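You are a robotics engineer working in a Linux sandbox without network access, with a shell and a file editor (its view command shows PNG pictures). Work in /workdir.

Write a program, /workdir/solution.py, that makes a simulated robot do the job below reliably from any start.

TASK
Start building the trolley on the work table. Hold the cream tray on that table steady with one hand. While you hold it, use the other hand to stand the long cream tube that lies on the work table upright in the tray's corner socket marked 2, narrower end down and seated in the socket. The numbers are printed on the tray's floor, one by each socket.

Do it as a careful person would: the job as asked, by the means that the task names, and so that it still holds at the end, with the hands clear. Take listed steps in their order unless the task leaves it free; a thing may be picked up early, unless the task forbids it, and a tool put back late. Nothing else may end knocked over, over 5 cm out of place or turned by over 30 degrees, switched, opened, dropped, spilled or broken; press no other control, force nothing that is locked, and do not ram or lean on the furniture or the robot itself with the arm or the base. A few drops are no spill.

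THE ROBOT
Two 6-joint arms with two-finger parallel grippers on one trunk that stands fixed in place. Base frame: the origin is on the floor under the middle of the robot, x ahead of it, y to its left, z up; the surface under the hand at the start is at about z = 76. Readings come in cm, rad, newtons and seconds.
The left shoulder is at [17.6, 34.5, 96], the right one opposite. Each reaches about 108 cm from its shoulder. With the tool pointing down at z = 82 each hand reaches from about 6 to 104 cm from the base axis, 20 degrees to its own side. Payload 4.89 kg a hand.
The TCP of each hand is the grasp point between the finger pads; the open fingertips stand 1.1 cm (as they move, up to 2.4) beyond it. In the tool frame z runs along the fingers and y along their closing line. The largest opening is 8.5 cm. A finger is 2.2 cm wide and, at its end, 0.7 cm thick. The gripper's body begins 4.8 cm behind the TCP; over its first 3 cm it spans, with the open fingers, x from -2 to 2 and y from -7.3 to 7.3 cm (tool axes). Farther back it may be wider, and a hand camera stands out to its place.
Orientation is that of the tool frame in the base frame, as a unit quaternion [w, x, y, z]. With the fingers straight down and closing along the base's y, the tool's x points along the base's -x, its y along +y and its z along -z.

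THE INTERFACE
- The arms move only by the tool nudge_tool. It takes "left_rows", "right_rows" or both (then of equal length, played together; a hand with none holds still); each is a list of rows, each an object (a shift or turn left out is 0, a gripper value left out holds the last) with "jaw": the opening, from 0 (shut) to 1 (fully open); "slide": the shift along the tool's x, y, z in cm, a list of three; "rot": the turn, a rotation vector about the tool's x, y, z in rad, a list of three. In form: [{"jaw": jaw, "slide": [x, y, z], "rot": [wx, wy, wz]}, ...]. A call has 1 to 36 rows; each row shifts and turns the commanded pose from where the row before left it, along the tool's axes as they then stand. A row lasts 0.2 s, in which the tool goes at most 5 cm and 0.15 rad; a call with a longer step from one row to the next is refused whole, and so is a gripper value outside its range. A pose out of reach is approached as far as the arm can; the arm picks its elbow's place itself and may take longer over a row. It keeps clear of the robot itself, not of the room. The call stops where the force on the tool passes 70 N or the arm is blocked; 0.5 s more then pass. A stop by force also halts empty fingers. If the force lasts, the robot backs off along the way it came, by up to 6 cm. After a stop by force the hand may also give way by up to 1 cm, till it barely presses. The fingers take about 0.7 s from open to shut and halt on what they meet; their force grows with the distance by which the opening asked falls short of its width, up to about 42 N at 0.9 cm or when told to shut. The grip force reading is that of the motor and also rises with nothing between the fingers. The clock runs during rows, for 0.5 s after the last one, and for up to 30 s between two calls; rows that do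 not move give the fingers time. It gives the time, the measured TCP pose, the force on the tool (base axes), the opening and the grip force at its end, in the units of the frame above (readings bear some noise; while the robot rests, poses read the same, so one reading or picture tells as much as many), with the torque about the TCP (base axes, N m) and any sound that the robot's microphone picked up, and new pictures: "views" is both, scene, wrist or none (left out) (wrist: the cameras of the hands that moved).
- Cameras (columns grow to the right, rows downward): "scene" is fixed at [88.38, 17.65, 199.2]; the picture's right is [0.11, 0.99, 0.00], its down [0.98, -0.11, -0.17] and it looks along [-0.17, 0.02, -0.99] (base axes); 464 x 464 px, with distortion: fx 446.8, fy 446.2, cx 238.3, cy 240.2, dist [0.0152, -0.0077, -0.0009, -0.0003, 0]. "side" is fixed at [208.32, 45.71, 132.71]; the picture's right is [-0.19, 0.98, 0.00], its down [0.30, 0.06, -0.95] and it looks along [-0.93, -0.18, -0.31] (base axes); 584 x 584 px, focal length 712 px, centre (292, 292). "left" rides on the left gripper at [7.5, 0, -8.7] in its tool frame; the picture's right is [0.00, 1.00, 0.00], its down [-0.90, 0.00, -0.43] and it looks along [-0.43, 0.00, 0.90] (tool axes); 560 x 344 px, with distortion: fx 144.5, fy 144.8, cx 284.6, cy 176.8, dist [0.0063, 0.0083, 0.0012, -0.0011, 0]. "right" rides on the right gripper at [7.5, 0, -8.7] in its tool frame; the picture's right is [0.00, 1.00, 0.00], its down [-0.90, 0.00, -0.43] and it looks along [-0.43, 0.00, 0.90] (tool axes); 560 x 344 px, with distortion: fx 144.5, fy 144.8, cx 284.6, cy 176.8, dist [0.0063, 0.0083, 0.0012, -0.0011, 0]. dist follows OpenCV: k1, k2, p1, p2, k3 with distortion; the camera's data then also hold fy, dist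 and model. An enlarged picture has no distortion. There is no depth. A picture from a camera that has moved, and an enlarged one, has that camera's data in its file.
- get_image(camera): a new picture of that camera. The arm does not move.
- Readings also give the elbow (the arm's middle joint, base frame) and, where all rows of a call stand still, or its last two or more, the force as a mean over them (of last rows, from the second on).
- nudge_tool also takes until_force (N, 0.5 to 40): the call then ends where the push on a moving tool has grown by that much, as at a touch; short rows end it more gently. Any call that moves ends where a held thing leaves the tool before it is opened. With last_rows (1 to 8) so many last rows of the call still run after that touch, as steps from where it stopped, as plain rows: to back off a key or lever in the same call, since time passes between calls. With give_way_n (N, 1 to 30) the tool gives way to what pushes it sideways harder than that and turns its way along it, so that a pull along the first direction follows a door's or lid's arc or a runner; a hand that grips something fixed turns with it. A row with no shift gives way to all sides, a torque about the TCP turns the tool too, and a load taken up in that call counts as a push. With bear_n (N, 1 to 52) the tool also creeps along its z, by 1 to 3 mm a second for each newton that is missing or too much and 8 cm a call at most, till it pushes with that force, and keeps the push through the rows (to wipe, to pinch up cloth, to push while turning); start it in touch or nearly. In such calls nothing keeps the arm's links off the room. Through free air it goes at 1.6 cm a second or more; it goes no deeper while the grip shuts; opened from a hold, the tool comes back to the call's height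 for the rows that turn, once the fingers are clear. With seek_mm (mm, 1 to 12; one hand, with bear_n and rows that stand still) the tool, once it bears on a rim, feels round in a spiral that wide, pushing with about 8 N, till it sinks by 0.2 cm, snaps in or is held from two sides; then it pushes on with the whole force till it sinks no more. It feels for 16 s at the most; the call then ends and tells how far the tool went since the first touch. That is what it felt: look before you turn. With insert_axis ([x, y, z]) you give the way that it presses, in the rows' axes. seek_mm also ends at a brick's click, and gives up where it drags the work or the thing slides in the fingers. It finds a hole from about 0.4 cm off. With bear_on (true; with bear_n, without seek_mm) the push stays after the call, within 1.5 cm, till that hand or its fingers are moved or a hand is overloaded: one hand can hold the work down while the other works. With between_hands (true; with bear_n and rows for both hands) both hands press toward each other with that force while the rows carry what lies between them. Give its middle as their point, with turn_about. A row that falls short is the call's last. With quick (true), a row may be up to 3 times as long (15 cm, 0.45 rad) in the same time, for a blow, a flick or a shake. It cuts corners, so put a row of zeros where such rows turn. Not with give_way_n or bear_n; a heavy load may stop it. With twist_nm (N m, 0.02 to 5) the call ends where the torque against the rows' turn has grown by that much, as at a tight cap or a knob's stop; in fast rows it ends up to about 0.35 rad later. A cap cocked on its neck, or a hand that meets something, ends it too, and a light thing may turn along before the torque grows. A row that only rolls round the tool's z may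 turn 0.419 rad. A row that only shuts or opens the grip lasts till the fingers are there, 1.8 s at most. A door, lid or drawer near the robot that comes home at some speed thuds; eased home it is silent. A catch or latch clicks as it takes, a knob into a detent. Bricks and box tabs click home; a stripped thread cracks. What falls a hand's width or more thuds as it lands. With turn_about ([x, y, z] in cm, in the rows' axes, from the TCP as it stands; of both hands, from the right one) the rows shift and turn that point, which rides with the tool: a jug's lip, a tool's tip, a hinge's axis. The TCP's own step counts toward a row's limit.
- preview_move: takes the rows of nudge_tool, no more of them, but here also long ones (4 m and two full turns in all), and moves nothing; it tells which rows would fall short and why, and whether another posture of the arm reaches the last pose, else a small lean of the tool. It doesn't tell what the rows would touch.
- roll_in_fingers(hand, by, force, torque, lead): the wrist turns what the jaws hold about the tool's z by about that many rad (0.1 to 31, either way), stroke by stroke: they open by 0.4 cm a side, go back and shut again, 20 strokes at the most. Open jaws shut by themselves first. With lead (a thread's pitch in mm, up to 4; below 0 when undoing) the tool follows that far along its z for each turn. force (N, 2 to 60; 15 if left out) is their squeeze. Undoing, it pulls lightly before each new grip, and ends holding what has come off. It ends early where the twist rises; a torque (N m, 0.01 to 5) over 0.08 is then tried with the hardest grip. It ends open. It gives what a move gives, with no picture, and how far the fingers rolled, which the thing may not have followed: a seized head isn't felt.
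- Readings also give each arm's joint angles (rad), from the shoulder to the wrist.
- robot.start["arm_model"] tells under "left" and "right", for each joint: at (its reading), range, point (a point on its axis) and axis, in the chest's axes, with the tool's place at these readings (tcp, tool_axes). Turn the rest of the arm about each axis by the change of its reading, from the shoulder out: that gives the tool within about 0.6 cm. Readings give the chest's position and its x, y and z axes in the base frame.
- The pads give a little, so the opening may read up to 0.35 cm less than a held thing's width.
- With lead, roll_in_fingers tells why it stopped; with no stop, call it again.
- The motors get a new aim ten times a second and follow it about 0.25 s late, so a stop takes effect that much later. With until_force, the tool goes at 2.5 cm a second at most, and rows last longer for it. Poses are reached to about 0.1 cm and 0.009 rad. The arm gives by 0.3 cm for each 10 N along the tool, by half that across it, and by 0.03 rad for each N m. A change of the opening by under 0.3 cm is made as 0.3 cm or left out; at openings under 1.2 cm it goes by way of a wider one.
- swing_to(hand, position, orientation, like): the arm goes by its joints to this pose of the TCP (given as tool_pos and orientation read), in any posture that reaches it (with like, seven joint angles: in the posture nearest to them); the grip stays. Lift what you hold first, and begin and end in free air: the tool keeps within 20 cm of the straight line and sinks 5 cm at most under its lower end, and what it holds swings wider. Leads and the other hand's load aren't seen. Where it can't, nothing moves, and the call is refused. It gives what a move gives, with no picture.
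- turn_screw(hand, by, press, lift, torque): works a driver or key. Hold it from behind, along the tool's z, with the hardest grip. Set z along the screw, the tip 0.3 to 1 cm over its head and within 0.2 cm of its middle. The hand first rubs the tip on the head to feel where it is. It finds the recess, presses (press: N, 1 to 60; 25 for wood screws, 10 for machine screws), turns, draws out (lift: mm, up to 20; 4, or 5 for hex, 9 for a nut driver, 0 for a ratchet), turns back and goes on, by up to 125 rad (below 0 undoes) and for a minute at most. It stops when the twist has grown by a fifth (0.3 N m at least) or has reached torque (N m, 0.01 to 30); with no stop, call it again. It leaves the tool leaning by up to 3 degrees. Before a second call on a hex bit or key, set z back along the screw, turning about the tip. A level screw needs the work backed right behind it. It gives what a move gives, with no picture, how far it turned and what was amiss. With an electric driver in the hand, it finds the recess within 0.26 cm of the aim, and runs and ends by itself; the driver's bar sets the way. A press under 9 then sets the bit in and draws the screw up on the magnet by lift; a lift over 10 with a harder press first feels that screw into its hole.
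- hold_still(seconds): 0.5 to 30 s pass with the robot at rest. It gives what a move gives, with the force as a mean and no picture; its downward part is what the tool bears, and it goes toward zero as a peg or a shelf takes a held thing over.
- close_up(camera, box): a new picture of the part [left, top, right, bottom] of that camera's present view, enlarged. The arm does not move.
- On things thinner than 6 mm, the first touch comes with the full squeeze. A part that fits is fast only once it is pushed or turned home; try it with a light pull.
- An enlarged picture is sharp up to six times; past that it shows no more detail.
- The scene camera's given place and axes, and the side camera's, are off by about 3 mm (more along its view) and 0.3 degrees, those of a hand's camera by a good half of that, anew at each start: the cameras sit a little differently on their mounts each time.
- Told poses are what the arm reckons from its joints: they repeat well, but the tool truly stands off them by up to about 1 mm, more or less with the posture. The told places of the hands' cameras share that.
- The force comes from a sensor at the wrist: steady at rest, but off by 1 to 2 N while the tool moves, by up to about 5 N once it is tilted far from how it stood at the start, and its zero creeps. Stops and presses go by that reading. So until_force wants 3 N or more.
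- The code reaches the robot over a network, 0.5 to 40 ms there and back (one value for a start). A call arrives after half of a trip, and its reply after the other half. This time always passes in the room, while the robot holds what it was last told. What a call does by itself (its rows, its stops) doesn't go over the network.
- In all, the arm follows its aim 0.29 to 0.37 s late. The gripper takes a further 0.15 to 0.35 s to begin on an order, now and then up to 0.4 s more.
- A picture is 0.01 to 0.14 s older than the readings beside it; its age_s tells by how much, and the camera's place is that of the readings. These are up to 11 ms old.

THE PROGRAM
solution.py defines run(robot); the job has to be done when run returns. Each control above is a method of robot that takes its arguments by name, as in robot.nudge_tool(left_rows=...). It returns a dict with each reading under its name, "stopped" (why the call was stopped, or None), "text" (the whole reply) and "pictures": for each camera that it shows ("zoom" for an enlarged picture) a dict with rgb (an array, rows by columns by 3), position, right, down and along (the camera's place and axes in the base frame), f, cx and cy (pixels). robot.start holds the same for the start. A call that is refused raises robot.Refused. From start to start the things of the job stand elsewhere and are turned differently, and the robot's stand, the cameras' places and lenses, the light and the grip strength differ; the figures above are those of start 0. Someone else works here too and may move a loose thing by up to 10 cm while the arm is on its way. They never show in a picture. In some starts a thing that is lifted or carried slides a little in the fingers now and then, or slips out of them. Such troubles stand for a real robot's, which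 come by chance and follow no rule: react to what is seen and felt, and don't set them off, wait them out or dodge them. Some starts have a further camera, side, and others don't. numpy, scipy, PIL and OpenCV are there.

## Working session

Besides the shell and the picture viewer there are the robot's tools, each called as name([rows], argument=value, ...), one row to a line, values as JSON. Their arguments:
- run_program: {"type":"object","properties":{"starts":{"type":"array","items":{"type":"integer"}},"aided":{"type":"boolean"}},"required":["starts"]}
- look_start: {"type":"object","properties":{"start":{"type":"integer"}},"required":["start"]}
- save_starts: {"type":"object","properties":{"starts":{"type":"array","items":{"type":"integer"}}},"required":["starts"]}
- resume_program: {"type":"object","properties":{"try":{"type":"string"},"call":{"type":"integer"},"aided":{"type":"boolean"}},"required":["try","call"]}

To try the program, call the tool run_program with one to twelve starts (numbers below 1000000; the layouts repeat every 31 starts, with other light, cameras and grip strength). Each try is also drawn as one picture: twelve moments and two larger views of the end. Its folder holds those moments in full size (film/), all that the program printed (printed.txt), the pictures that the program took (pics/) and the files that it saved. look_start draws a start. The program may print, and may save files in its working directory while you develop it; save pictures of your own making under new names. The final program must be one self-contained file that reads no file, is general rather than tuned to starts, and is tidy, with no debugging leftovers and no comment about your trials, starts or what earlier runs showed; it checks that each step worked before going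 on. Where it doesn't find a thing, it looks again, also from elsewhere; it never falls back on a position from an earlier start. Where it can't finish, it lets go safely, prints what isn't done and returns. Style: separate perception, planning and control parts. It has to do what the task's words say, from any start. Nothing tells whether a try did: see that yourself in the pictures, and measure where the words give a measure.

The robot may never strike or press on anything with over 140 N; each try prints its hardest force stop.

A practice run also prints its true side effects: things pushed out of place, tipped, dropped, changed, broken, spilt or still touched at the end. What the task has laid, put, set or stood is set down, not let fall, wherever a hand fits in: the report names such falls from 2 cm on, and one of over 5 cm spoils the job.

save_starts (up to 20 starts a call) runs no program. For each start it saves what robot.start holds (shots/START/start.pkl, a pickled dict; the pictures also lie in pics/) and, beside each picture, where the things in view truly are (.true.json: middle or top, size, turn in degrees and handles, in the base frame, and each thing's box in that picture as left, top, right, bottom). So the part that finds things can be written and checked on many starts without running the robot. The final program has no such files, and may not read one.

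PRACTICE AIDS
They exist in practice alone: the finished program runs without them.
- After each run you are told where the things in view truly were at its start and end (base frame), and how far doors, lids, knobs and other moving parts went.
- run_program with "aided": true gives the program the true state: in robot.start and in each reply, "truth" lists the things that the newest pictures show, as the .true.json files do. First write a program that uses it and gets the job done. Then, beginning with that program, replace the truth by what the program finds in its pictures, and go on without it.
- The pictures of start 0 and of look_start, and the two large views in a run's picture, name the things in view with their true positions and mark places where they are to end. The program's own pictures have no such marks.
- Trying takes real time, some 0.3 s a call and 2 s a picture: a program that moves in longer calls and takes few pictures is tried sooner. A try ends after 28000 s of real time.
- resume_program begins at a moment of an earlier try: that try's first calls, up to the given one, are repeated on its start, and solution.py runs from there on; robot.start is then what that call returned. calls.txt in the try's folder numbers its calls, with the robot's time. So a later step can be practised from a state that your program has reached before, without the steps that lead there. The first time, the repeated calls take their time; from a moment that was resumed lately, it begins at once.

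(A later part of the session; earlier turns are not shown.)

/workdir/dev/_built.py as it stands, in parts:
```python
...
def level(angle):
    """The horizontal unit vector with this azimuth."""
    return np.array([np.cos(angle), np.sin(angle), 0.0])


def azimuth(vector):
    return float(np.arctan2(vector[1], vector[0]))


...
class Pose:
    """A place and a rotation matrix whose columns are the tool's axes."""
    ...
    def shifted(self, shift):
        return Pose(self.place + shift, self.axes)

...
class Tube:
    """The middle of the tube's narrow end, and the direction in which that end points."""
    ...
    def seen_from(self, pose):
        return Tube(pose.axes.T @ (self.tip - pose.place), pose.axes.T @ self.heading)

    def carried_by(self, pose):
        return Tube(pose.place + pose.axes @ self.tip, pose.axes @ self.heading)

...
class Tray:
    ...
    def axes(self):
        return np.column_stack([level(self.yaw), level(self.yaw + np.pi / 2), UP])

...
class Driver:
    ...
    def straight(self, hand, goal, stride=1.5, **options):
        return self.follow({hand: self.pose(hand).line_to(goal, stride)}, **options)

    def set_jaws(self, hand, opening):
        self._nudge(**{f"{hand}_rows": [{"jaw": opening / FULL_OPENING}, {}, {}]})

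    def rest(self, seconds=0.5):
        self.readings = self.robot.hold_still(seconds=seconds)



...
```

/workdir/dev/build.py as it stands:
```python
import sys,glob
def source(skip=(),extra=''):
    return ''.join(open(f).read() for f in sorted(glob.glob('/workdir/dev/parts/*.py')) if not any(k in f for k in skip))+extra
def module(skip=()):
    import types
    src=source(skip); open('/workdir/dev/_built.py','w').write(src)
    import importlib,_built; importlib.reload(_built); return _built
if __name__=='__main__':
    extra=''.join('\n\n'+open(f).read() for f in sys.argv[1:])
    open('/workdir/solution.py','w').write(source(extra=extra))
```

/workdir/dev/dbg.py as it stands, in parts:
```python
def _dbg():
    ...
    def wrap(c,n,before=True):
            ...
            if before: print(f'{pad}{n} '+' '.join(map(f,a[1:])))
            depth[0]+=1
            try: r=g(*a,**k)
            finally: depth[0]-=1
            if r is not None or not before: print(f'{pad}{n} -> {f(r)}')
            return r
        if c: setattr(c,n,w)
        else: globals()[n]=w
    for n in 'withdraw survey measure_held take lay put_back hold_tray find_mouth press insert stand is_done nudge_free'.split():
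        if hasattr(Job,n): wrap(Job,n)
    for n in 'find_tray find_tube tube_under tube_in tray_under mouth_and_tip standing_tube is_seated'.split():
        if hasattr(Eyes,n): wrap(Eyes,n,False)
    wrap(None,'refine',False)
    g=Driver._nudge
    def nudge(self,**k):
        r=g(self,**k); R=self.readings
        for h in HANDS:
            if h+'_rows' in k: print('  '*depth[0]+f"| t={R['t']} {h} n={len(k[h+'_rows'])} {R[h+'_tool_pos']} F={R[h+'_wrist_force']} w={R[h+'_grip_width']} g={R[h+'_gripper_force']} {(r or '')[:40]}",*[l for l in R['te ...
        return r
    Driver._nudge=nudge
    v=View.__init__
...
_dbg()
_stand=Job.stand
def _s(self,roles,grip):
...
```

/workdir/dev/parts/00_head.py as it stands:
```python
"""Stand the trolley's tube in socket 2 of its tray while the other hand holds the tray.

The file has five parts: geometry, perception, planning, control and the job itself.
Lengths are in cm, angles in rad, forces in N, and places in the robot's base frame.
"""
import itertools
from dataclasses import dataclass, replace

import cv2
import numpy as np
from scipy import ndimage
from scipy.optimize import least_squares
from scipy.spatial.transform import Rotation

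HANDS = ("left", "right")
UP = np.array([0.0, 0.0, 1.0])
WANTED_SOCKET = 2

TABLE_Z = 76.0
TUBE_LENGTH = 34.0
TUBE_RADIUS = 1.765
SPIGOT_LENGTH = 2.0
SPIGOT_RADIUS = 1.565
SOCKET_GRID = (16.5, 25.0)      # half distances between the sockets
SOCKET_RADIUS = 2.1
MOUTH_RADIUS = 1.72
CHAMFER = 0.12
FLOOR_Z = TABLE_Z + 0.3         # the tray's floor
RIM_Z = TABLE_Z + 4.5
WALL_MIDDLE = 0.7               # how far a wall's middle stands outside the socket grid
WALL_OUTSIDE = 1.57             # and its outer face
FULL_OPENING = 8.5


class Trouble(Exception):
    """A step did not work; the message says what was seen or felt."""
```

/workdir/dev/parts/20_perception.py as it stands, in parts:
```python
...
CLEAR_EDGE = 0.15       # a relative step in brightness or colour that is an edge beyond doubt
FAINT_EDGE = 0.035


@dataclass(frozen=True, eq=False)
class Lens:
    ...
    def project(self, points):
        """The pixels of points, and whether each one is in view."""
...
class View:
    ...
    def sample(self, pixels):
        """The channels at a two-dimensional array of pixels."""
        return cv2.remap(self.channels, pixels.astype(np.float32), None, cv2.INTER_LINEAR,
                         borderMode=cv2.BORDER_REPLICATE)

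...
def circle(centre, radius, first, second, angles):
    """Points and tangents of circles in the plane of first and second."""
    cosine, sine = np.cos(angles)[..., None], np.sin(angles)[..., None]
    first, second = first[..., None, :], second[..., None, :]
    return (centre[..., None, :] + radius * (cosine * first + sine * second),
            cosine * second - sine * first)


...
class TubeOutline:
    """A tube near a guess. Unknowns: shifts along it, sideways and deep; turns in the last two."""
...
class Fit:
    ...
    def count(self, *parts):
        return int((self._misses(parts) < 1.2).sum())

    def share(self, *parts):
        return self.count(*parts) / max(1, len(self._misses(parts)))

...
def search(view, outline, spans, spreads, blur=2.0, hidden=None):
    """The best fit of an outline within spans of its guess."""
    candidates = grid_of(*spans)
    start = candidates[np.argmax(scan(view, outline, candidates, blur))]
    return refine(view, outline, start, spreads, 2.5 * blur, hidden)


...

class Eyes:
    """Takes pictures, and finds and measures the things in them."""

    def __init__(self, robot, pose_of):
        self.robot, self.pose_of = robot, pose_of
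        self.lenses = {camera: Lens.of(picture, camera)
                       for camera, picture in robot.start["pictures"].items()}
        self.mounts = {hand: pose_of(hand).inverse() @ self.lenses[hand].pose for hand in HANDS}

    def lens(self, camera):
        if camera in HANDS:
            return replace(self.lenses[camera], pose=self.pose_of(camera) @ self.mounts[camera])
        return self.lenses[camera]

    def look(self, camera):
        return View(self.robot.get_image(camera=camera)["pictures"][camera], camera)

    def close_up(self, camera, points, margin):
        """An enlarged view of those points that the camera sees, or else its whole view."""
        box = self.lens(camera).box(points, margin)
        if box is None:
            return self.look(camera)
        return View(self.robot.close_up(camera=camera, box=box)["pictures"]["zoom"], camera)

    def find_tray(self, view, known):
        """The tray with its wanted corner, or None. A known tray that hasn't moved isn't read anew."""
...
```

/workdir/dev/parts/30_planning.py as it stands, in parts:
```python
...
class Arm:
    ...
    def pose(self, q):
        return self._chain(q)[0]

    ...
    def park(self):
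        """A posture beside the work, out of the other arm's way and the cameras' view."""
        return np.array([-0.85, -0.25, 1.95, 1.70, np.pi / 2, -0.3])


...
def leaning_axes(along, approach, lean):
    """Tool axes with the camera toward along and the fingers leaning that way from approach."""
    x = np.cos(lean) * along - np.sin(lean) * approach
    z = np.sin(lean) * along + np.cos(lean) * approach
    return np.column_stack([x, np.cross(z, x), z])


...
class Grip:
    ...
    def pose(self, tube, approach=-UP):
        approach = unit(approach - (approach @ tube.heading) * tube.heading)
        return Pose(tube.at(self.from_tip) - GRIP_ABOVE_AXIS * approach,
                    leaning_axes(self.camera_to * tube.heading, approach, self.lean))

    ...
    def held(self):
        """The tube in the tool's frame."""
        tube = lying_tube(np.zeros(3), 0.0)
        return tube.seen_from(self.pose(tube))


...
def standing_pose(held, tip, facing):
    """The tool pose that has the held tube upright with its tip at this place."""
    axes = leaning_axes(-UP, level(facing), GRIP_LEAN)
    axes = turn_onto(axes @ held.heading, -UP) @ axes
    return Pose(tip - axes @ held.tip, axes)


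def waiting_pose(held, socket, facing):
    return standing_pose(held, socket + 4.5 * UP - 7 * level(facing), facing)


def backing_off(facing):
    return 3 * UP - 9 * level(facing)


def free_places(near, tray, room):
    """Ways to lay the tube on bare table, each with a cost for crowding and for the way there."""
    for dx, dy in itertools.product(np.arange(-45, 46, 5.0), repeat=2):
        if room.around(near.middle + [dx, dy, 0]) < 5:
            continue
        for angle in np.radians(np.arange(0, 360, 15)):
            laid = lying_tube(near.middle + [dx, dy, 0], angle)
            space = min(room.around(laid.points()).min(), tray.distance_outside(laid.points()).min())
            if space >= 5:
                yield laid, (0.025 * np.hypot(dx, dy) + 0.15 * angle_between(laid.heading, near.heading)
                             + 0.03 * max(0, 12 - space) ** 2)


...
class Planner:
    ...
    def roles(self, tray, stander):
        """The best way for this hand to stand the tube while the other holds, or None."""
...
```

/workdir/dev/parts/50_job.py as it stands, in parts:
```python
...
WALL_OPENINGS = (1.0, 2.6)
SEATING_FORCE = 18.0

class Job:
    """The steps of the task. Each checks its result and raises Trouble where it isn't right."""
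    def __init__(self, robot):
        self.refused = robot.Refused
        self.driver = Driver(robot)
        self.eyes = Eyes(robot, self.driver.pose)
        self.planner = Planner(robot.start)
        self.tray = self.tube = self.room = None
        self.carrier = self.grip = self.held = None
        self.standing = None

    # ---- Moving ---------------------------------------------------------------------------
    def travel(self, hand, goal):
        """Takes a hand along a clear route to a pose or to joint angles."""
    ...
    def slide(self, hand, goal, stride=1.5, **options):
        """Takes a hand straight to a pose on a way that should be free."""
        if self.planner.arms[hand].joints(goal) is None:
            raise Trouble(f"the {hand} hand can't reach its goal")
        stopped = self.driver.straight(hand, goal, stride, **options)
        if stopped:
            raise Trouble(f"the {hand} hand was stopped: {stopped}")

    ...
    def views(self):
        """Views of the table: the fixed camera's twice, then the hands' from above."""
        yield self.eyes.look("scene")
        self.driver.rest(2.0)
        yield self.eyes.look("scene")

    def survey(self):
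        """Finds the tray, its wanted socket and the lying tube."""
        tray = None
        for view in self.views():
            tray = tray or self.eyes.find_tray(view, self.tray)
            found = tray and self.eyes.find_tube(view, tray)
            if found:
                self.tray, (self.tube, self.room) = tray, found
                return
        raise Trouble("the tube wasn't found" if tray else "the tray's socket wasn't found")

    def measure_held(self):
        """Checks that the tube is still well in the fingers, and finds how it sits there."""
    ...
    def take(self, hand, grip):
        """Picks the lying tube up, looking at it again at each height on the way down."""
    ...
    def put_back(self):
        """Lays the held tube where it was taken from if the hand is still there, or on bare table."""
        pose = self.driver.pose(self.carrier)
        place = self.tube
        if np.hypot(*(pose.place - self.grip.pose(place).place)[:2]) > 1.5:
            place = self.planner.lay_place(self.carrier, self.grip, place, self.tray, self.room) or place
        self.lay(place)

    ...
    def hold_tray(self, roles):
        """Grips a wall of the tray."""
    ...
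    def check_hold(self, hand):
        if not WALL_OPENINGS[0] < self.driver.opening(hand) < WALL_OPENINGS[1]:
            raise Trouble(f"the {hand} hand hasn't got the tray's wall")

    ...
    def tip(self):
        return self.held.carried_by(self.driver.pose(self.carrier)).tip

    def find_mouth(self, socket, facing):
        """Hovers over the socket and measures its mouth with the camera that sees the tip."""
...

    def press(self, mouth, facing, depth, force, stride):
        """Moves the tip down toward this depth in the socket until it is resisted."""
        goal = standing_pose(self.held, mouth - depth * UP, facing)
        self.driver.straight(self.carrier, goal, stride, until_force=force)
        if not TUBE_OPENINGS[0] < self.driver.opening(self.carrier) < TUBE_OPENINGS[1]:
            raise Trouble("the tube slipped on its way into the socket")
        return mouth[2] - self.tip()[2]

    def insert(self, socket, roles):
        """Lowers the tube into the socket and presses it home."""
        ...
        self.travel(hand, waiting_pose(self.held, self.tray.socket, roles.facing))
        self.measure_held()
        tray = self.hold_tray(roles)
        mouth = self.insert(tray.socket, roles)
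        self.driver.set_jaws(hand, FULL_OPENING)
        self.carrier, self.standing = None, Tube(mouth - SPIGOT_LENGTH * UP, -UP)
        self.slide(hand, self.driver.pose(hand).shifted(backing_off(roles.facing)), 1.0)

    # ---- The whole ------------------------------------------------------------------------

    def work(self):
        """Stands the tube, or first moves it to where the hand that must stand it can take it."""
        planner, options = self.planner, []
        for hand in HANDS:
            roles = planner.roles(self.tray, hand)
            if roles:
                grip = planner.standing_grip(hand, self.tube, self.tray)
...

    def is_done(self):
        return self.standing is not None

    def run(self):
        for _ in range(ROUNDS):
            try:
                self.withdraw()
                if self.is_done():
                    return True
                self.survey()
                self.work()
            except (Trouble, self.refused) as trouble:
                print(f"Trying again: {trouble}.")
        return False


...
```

View /workdir/out/a.png

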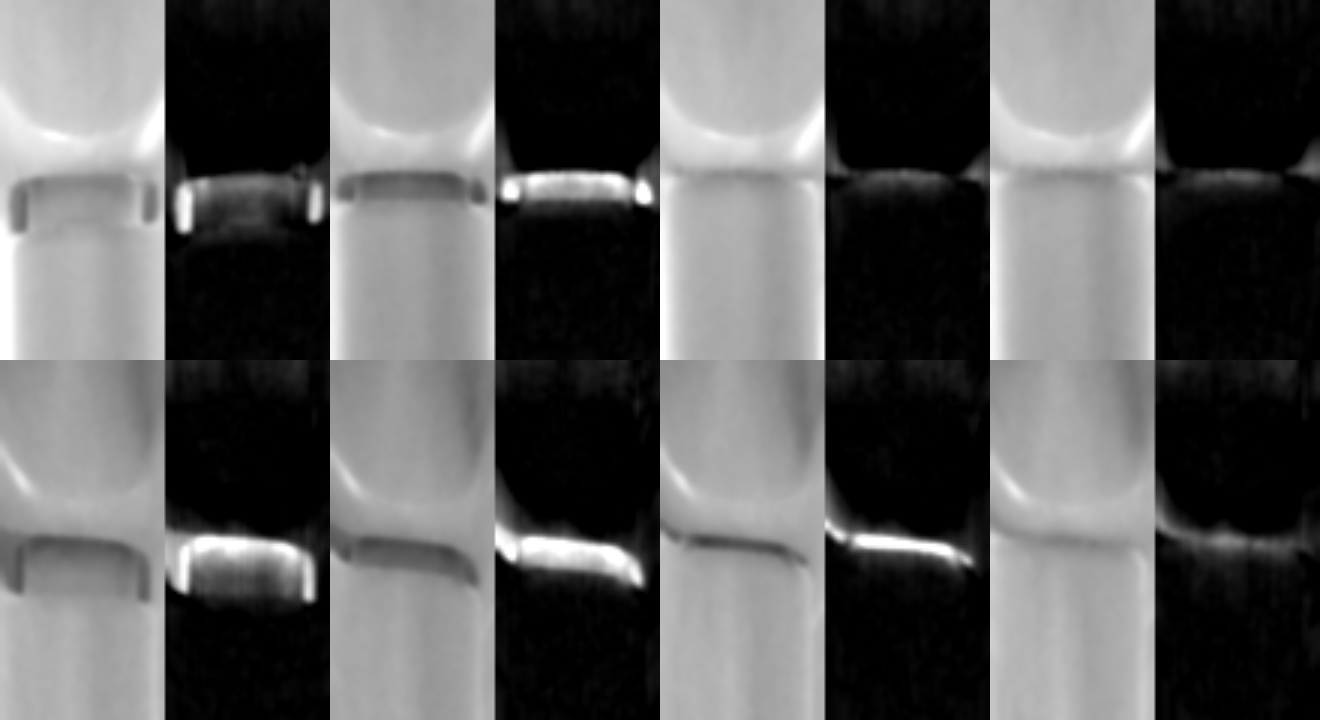

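```bash
cd /workdir/dev; python - <<'E'
import re
def sub(f,a,b):
    s=open(f).read(); assert s.count(a)==1,(f,a,s.count(a)); open(f,'w').write(s.replace(a,b))
P='parts/20_perception.py'; J='parts/50_job.py'; L='parts/30_planning.py'
sub('parts/00_head.py','SOCKET_RADIUS = 2.1\n','')
sub(P,'''class Eyes:''','''def gap_darkness(view, mouth):
    """How dark the band between the tube's shoulder and the socket's rim is; faint once seated."""
    near = level(azimuth(view.eye - mouth))
    heights = np.arange(-1.5, 1.5, 0.025)[:, None]
    points = circle(mouth + heights * UP, TUBE_RADIUS, near, np.cross(UP, near),
                    np.linspace(-1.35, 1.35, 55))[0]
    unrolled = cv2.GaussianBlur(np.log(view.sample(view.lens.project(points)[0])[..., 0]), (0, 0), 1)
    dark = cv2.morphologyEx(unrolled, cv2.MORPH_BLACKHAT, np.ones((31, 1), np.uint8))
    return float(np.percentile(dark[20:-20].max(0), 90))


class Eyes:''')
s=open(P).read().rstrip('\n')+'''

    def is_seated(self, hand, mouth):
        """Whether the hand's camera sees no gap between the tube's shoulder and the rim."""
        return gap_darkness(self.close_up(hand, mouth[None], 3.0), mouth) < OPEN_GAP

    def is_standing(self, tube):
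        """Whether the fixed camera sees the tube upright at this place."""
        eye = self.lens("scene").pose.place
        view = self.close_up("scene", tube.points(), 4.0)
        fit = search(view, TubeOutline(tube, level(azimuth(tube.tip - eye))),
                     [(0, 1), (1.6, 0.1), (1.6, 0.1), (0, 1), (0, 1)], [0.1, 1, 1, 0.01, 0.01])
        return fit.share("body", "collar", "butt") > 0.6


'''
open(P,'w').write(s)
sub(P,"FAINT_EDGE = 0.035\n","FAINT_EDGE = 0.035\nOPEN_GAP = 0.45         # a band this much darker than its sides is a gap\n")
sub(L,'''def free_places(''','''def lookout_pose(base, target):
    """A pose high over the table from which the hand's camera sees the area around a target."""
    forward = level(azimuth(target - base))
    reach = np.clip((target - base) @ forward - 15, 35, 75)
    return Pose(np.r_[(base + reach * forward)[:2], TABLE_Z + 42],
                leaning_axes(-forward, -UP, np.radians(-20)))


def free_places(''')
sub(J,'''        yield self.eyes.look("scene")
        self.driver.rest(2.0)
        yield self.eyes.look("scene")
''','''        yield self.eyes.look("scene")
        self.driver.rest(2.0)
        yield self.eyes.look("scene")
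        scene = self.eyes.lens("scene").pose
        middle = scene.place + scene.axes[:, 2] * (TABLE_Z - scene.place[2]) / scene.axes[2, 2]
        for shift, hand in itertools.product((0, -20, 20), HANDS):
            try:
                self.travel(hand, lookout_pose(self.planner.arms[hand].base, middle + [shift, 0, 0]))
            except Trouble:
                continue
            yield self.eyes.look(hand)
            self.park([hand])
''')
sub(J,'''                self.tray, (self.tube, self.room) = tray, found
''','''                self.tray, (self.tube, self.room), self.standing = tray, found, None
                self.park(HANDS)
''')
sub(J,'''        if np.hypot(*(pose.place - self.grip.pose(place).place)[:2]) > 1.5:
''','''        if np.hypot(*(pose.place - self.grip.pose(place).place)[:2]) > 1.5:
            self.tray = self.eyes.find_tray(self.eyes.look("scene"), self.tray) or self.tray
''')
s=open(J).read()
a=s.index('    def press(self'); b=s.index('    # ---- The whole')
s=s[:a]+'''    def enter(self, socket, roles):
        """Lowers the tip into the socket until its push fit resists; gives the mouth's place."""
        hand, facing = self.carrier, roles.facing
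        for _ in range(5):
            socket = self.find_mouth(socket, facing)
            self.check_hold(roles.holder)
            for _ in range(3):
                self.slide(hand, standing_pose(self.held, socket + 0.6 * UP, facing), 0.5)
                if np.hypot(*(self.tip() - socket)[:2]) < 0.03:
                    break
            self.driver.straight(hand, standing_pose(self.held, socket - (SPIGOT_LENGTH + 0.6) * UP, facing),
                                 0.15, until_force=6)
            tube = self.held.carried_by(self.driver.pose(hand))
            if socket[2] - tube.tip[2] > 0.6:
                return socket
            eye = self.eyes.lens(hand).pose.place
            on_rim = eye + (tube.tip - eye) * (socket[2] - eye[2]) / (tube.tip[2] - eye[2])
            self.held = Tube(on_rim, tube.heading).seen_from(self.driver.pose(hand))
        raise Trouble("the tube doesn't enter the socket")

    def press_home(self, mouth):
        """Presses the tube down, harder each time, until no gap is seen or it yields no more."""
        hand = self.carrier
        for force in SEATING_FORCES:
            before = self.driver.pose(hand)
            self.driver.straight(hand, before.shifted(-2.4 * UP), 0.1, until_force=force)
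            if self.eyes.is_seated(hand, mouth):
                return True
            if force > SEATING_FORCES[0] and before.place[2] - self.driver.pose(hand).place[2] < 0.06:
                return True
        return False

    def stand(self, roles, grip):
        """Takes the tube, holds the tray, seats the tube, and lets go of the tube first."""
        hand = roles.stander
        self.take(hand, grip)
        self.travel(hand, waiting_pose(self.held, self.tray.socket, roles.facing))
        self.measure_held()
        tray = self.hold_tray(roles)
        mouth = self.enter(tray.socket, roles)
        self.seated = self.press_home(mouth)
        self.driver.set_jaws(hand, FULL_OPENING)
        self.carrier, self.standing = None, Tube(mouth - SPIGOT_LENGTH * UP, -UP)
        self.slide(hand, self.driver.pose(hand).shifted(backing_off(roles.facing)), 1.0)

'''+s[b:]
s=s.replace("SEATING_FORCE = 18.0","SEATING_FORCES = (22, 31, 40)").replace("        self.standing = None\n","        self.standing, self.seated = None, False\n")
s=s.replace('''    def is_done(self):
        return self.standing is not None

''','').replace('''                if self.is_done():
                    return True
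''','''                if self.standing and self.eyes.is_standing(self.standing):
                    return self.seated
''')
open(J,'w').write(s)
d=open('dbg.py').read()
d=d[:d.index('_stand=Job.stand')].replace('press insert stand','enter press_home stand').replace('standing_tube is_seated','is_standing is_seated').replace("    wrap(None,'refine',False)","    wrap(None,'refine',False); wrap(None,'gap_darkness',False)")
open('dbg.py','w').write(d+'ROUNDS=7\n')
open('dbg2.py','w').write('''_ph=Job.press_home
def _p(self,mouth):
    h=self.carrier; self.eyes.is_seated(h,mouth); print('SEAT',6,round(mouth[2]-self.tip()[2],2))
    for F in (10,13,16,19):
        self.driver.straight(h,self.driver.pose(h).shifted(-2.4*UP),0.06,until_force=F)
        self.eyes.is_seated(h,mouth); print('SEAT',F,round(mouth[2]-self.tip()[2],2))
    r=_ph(self,mouth); print('SEAT',22,round(mouth[2]-self.tip()[2],2)); return r
Job.press_home=_p
''')
E
grep -n SOCKET_RADIUS parts/*; python build.py dbg.py dbg2.py; python -c "import sys;sys.path.insert(0,'..');import solution"
```

```text
(no output)
```

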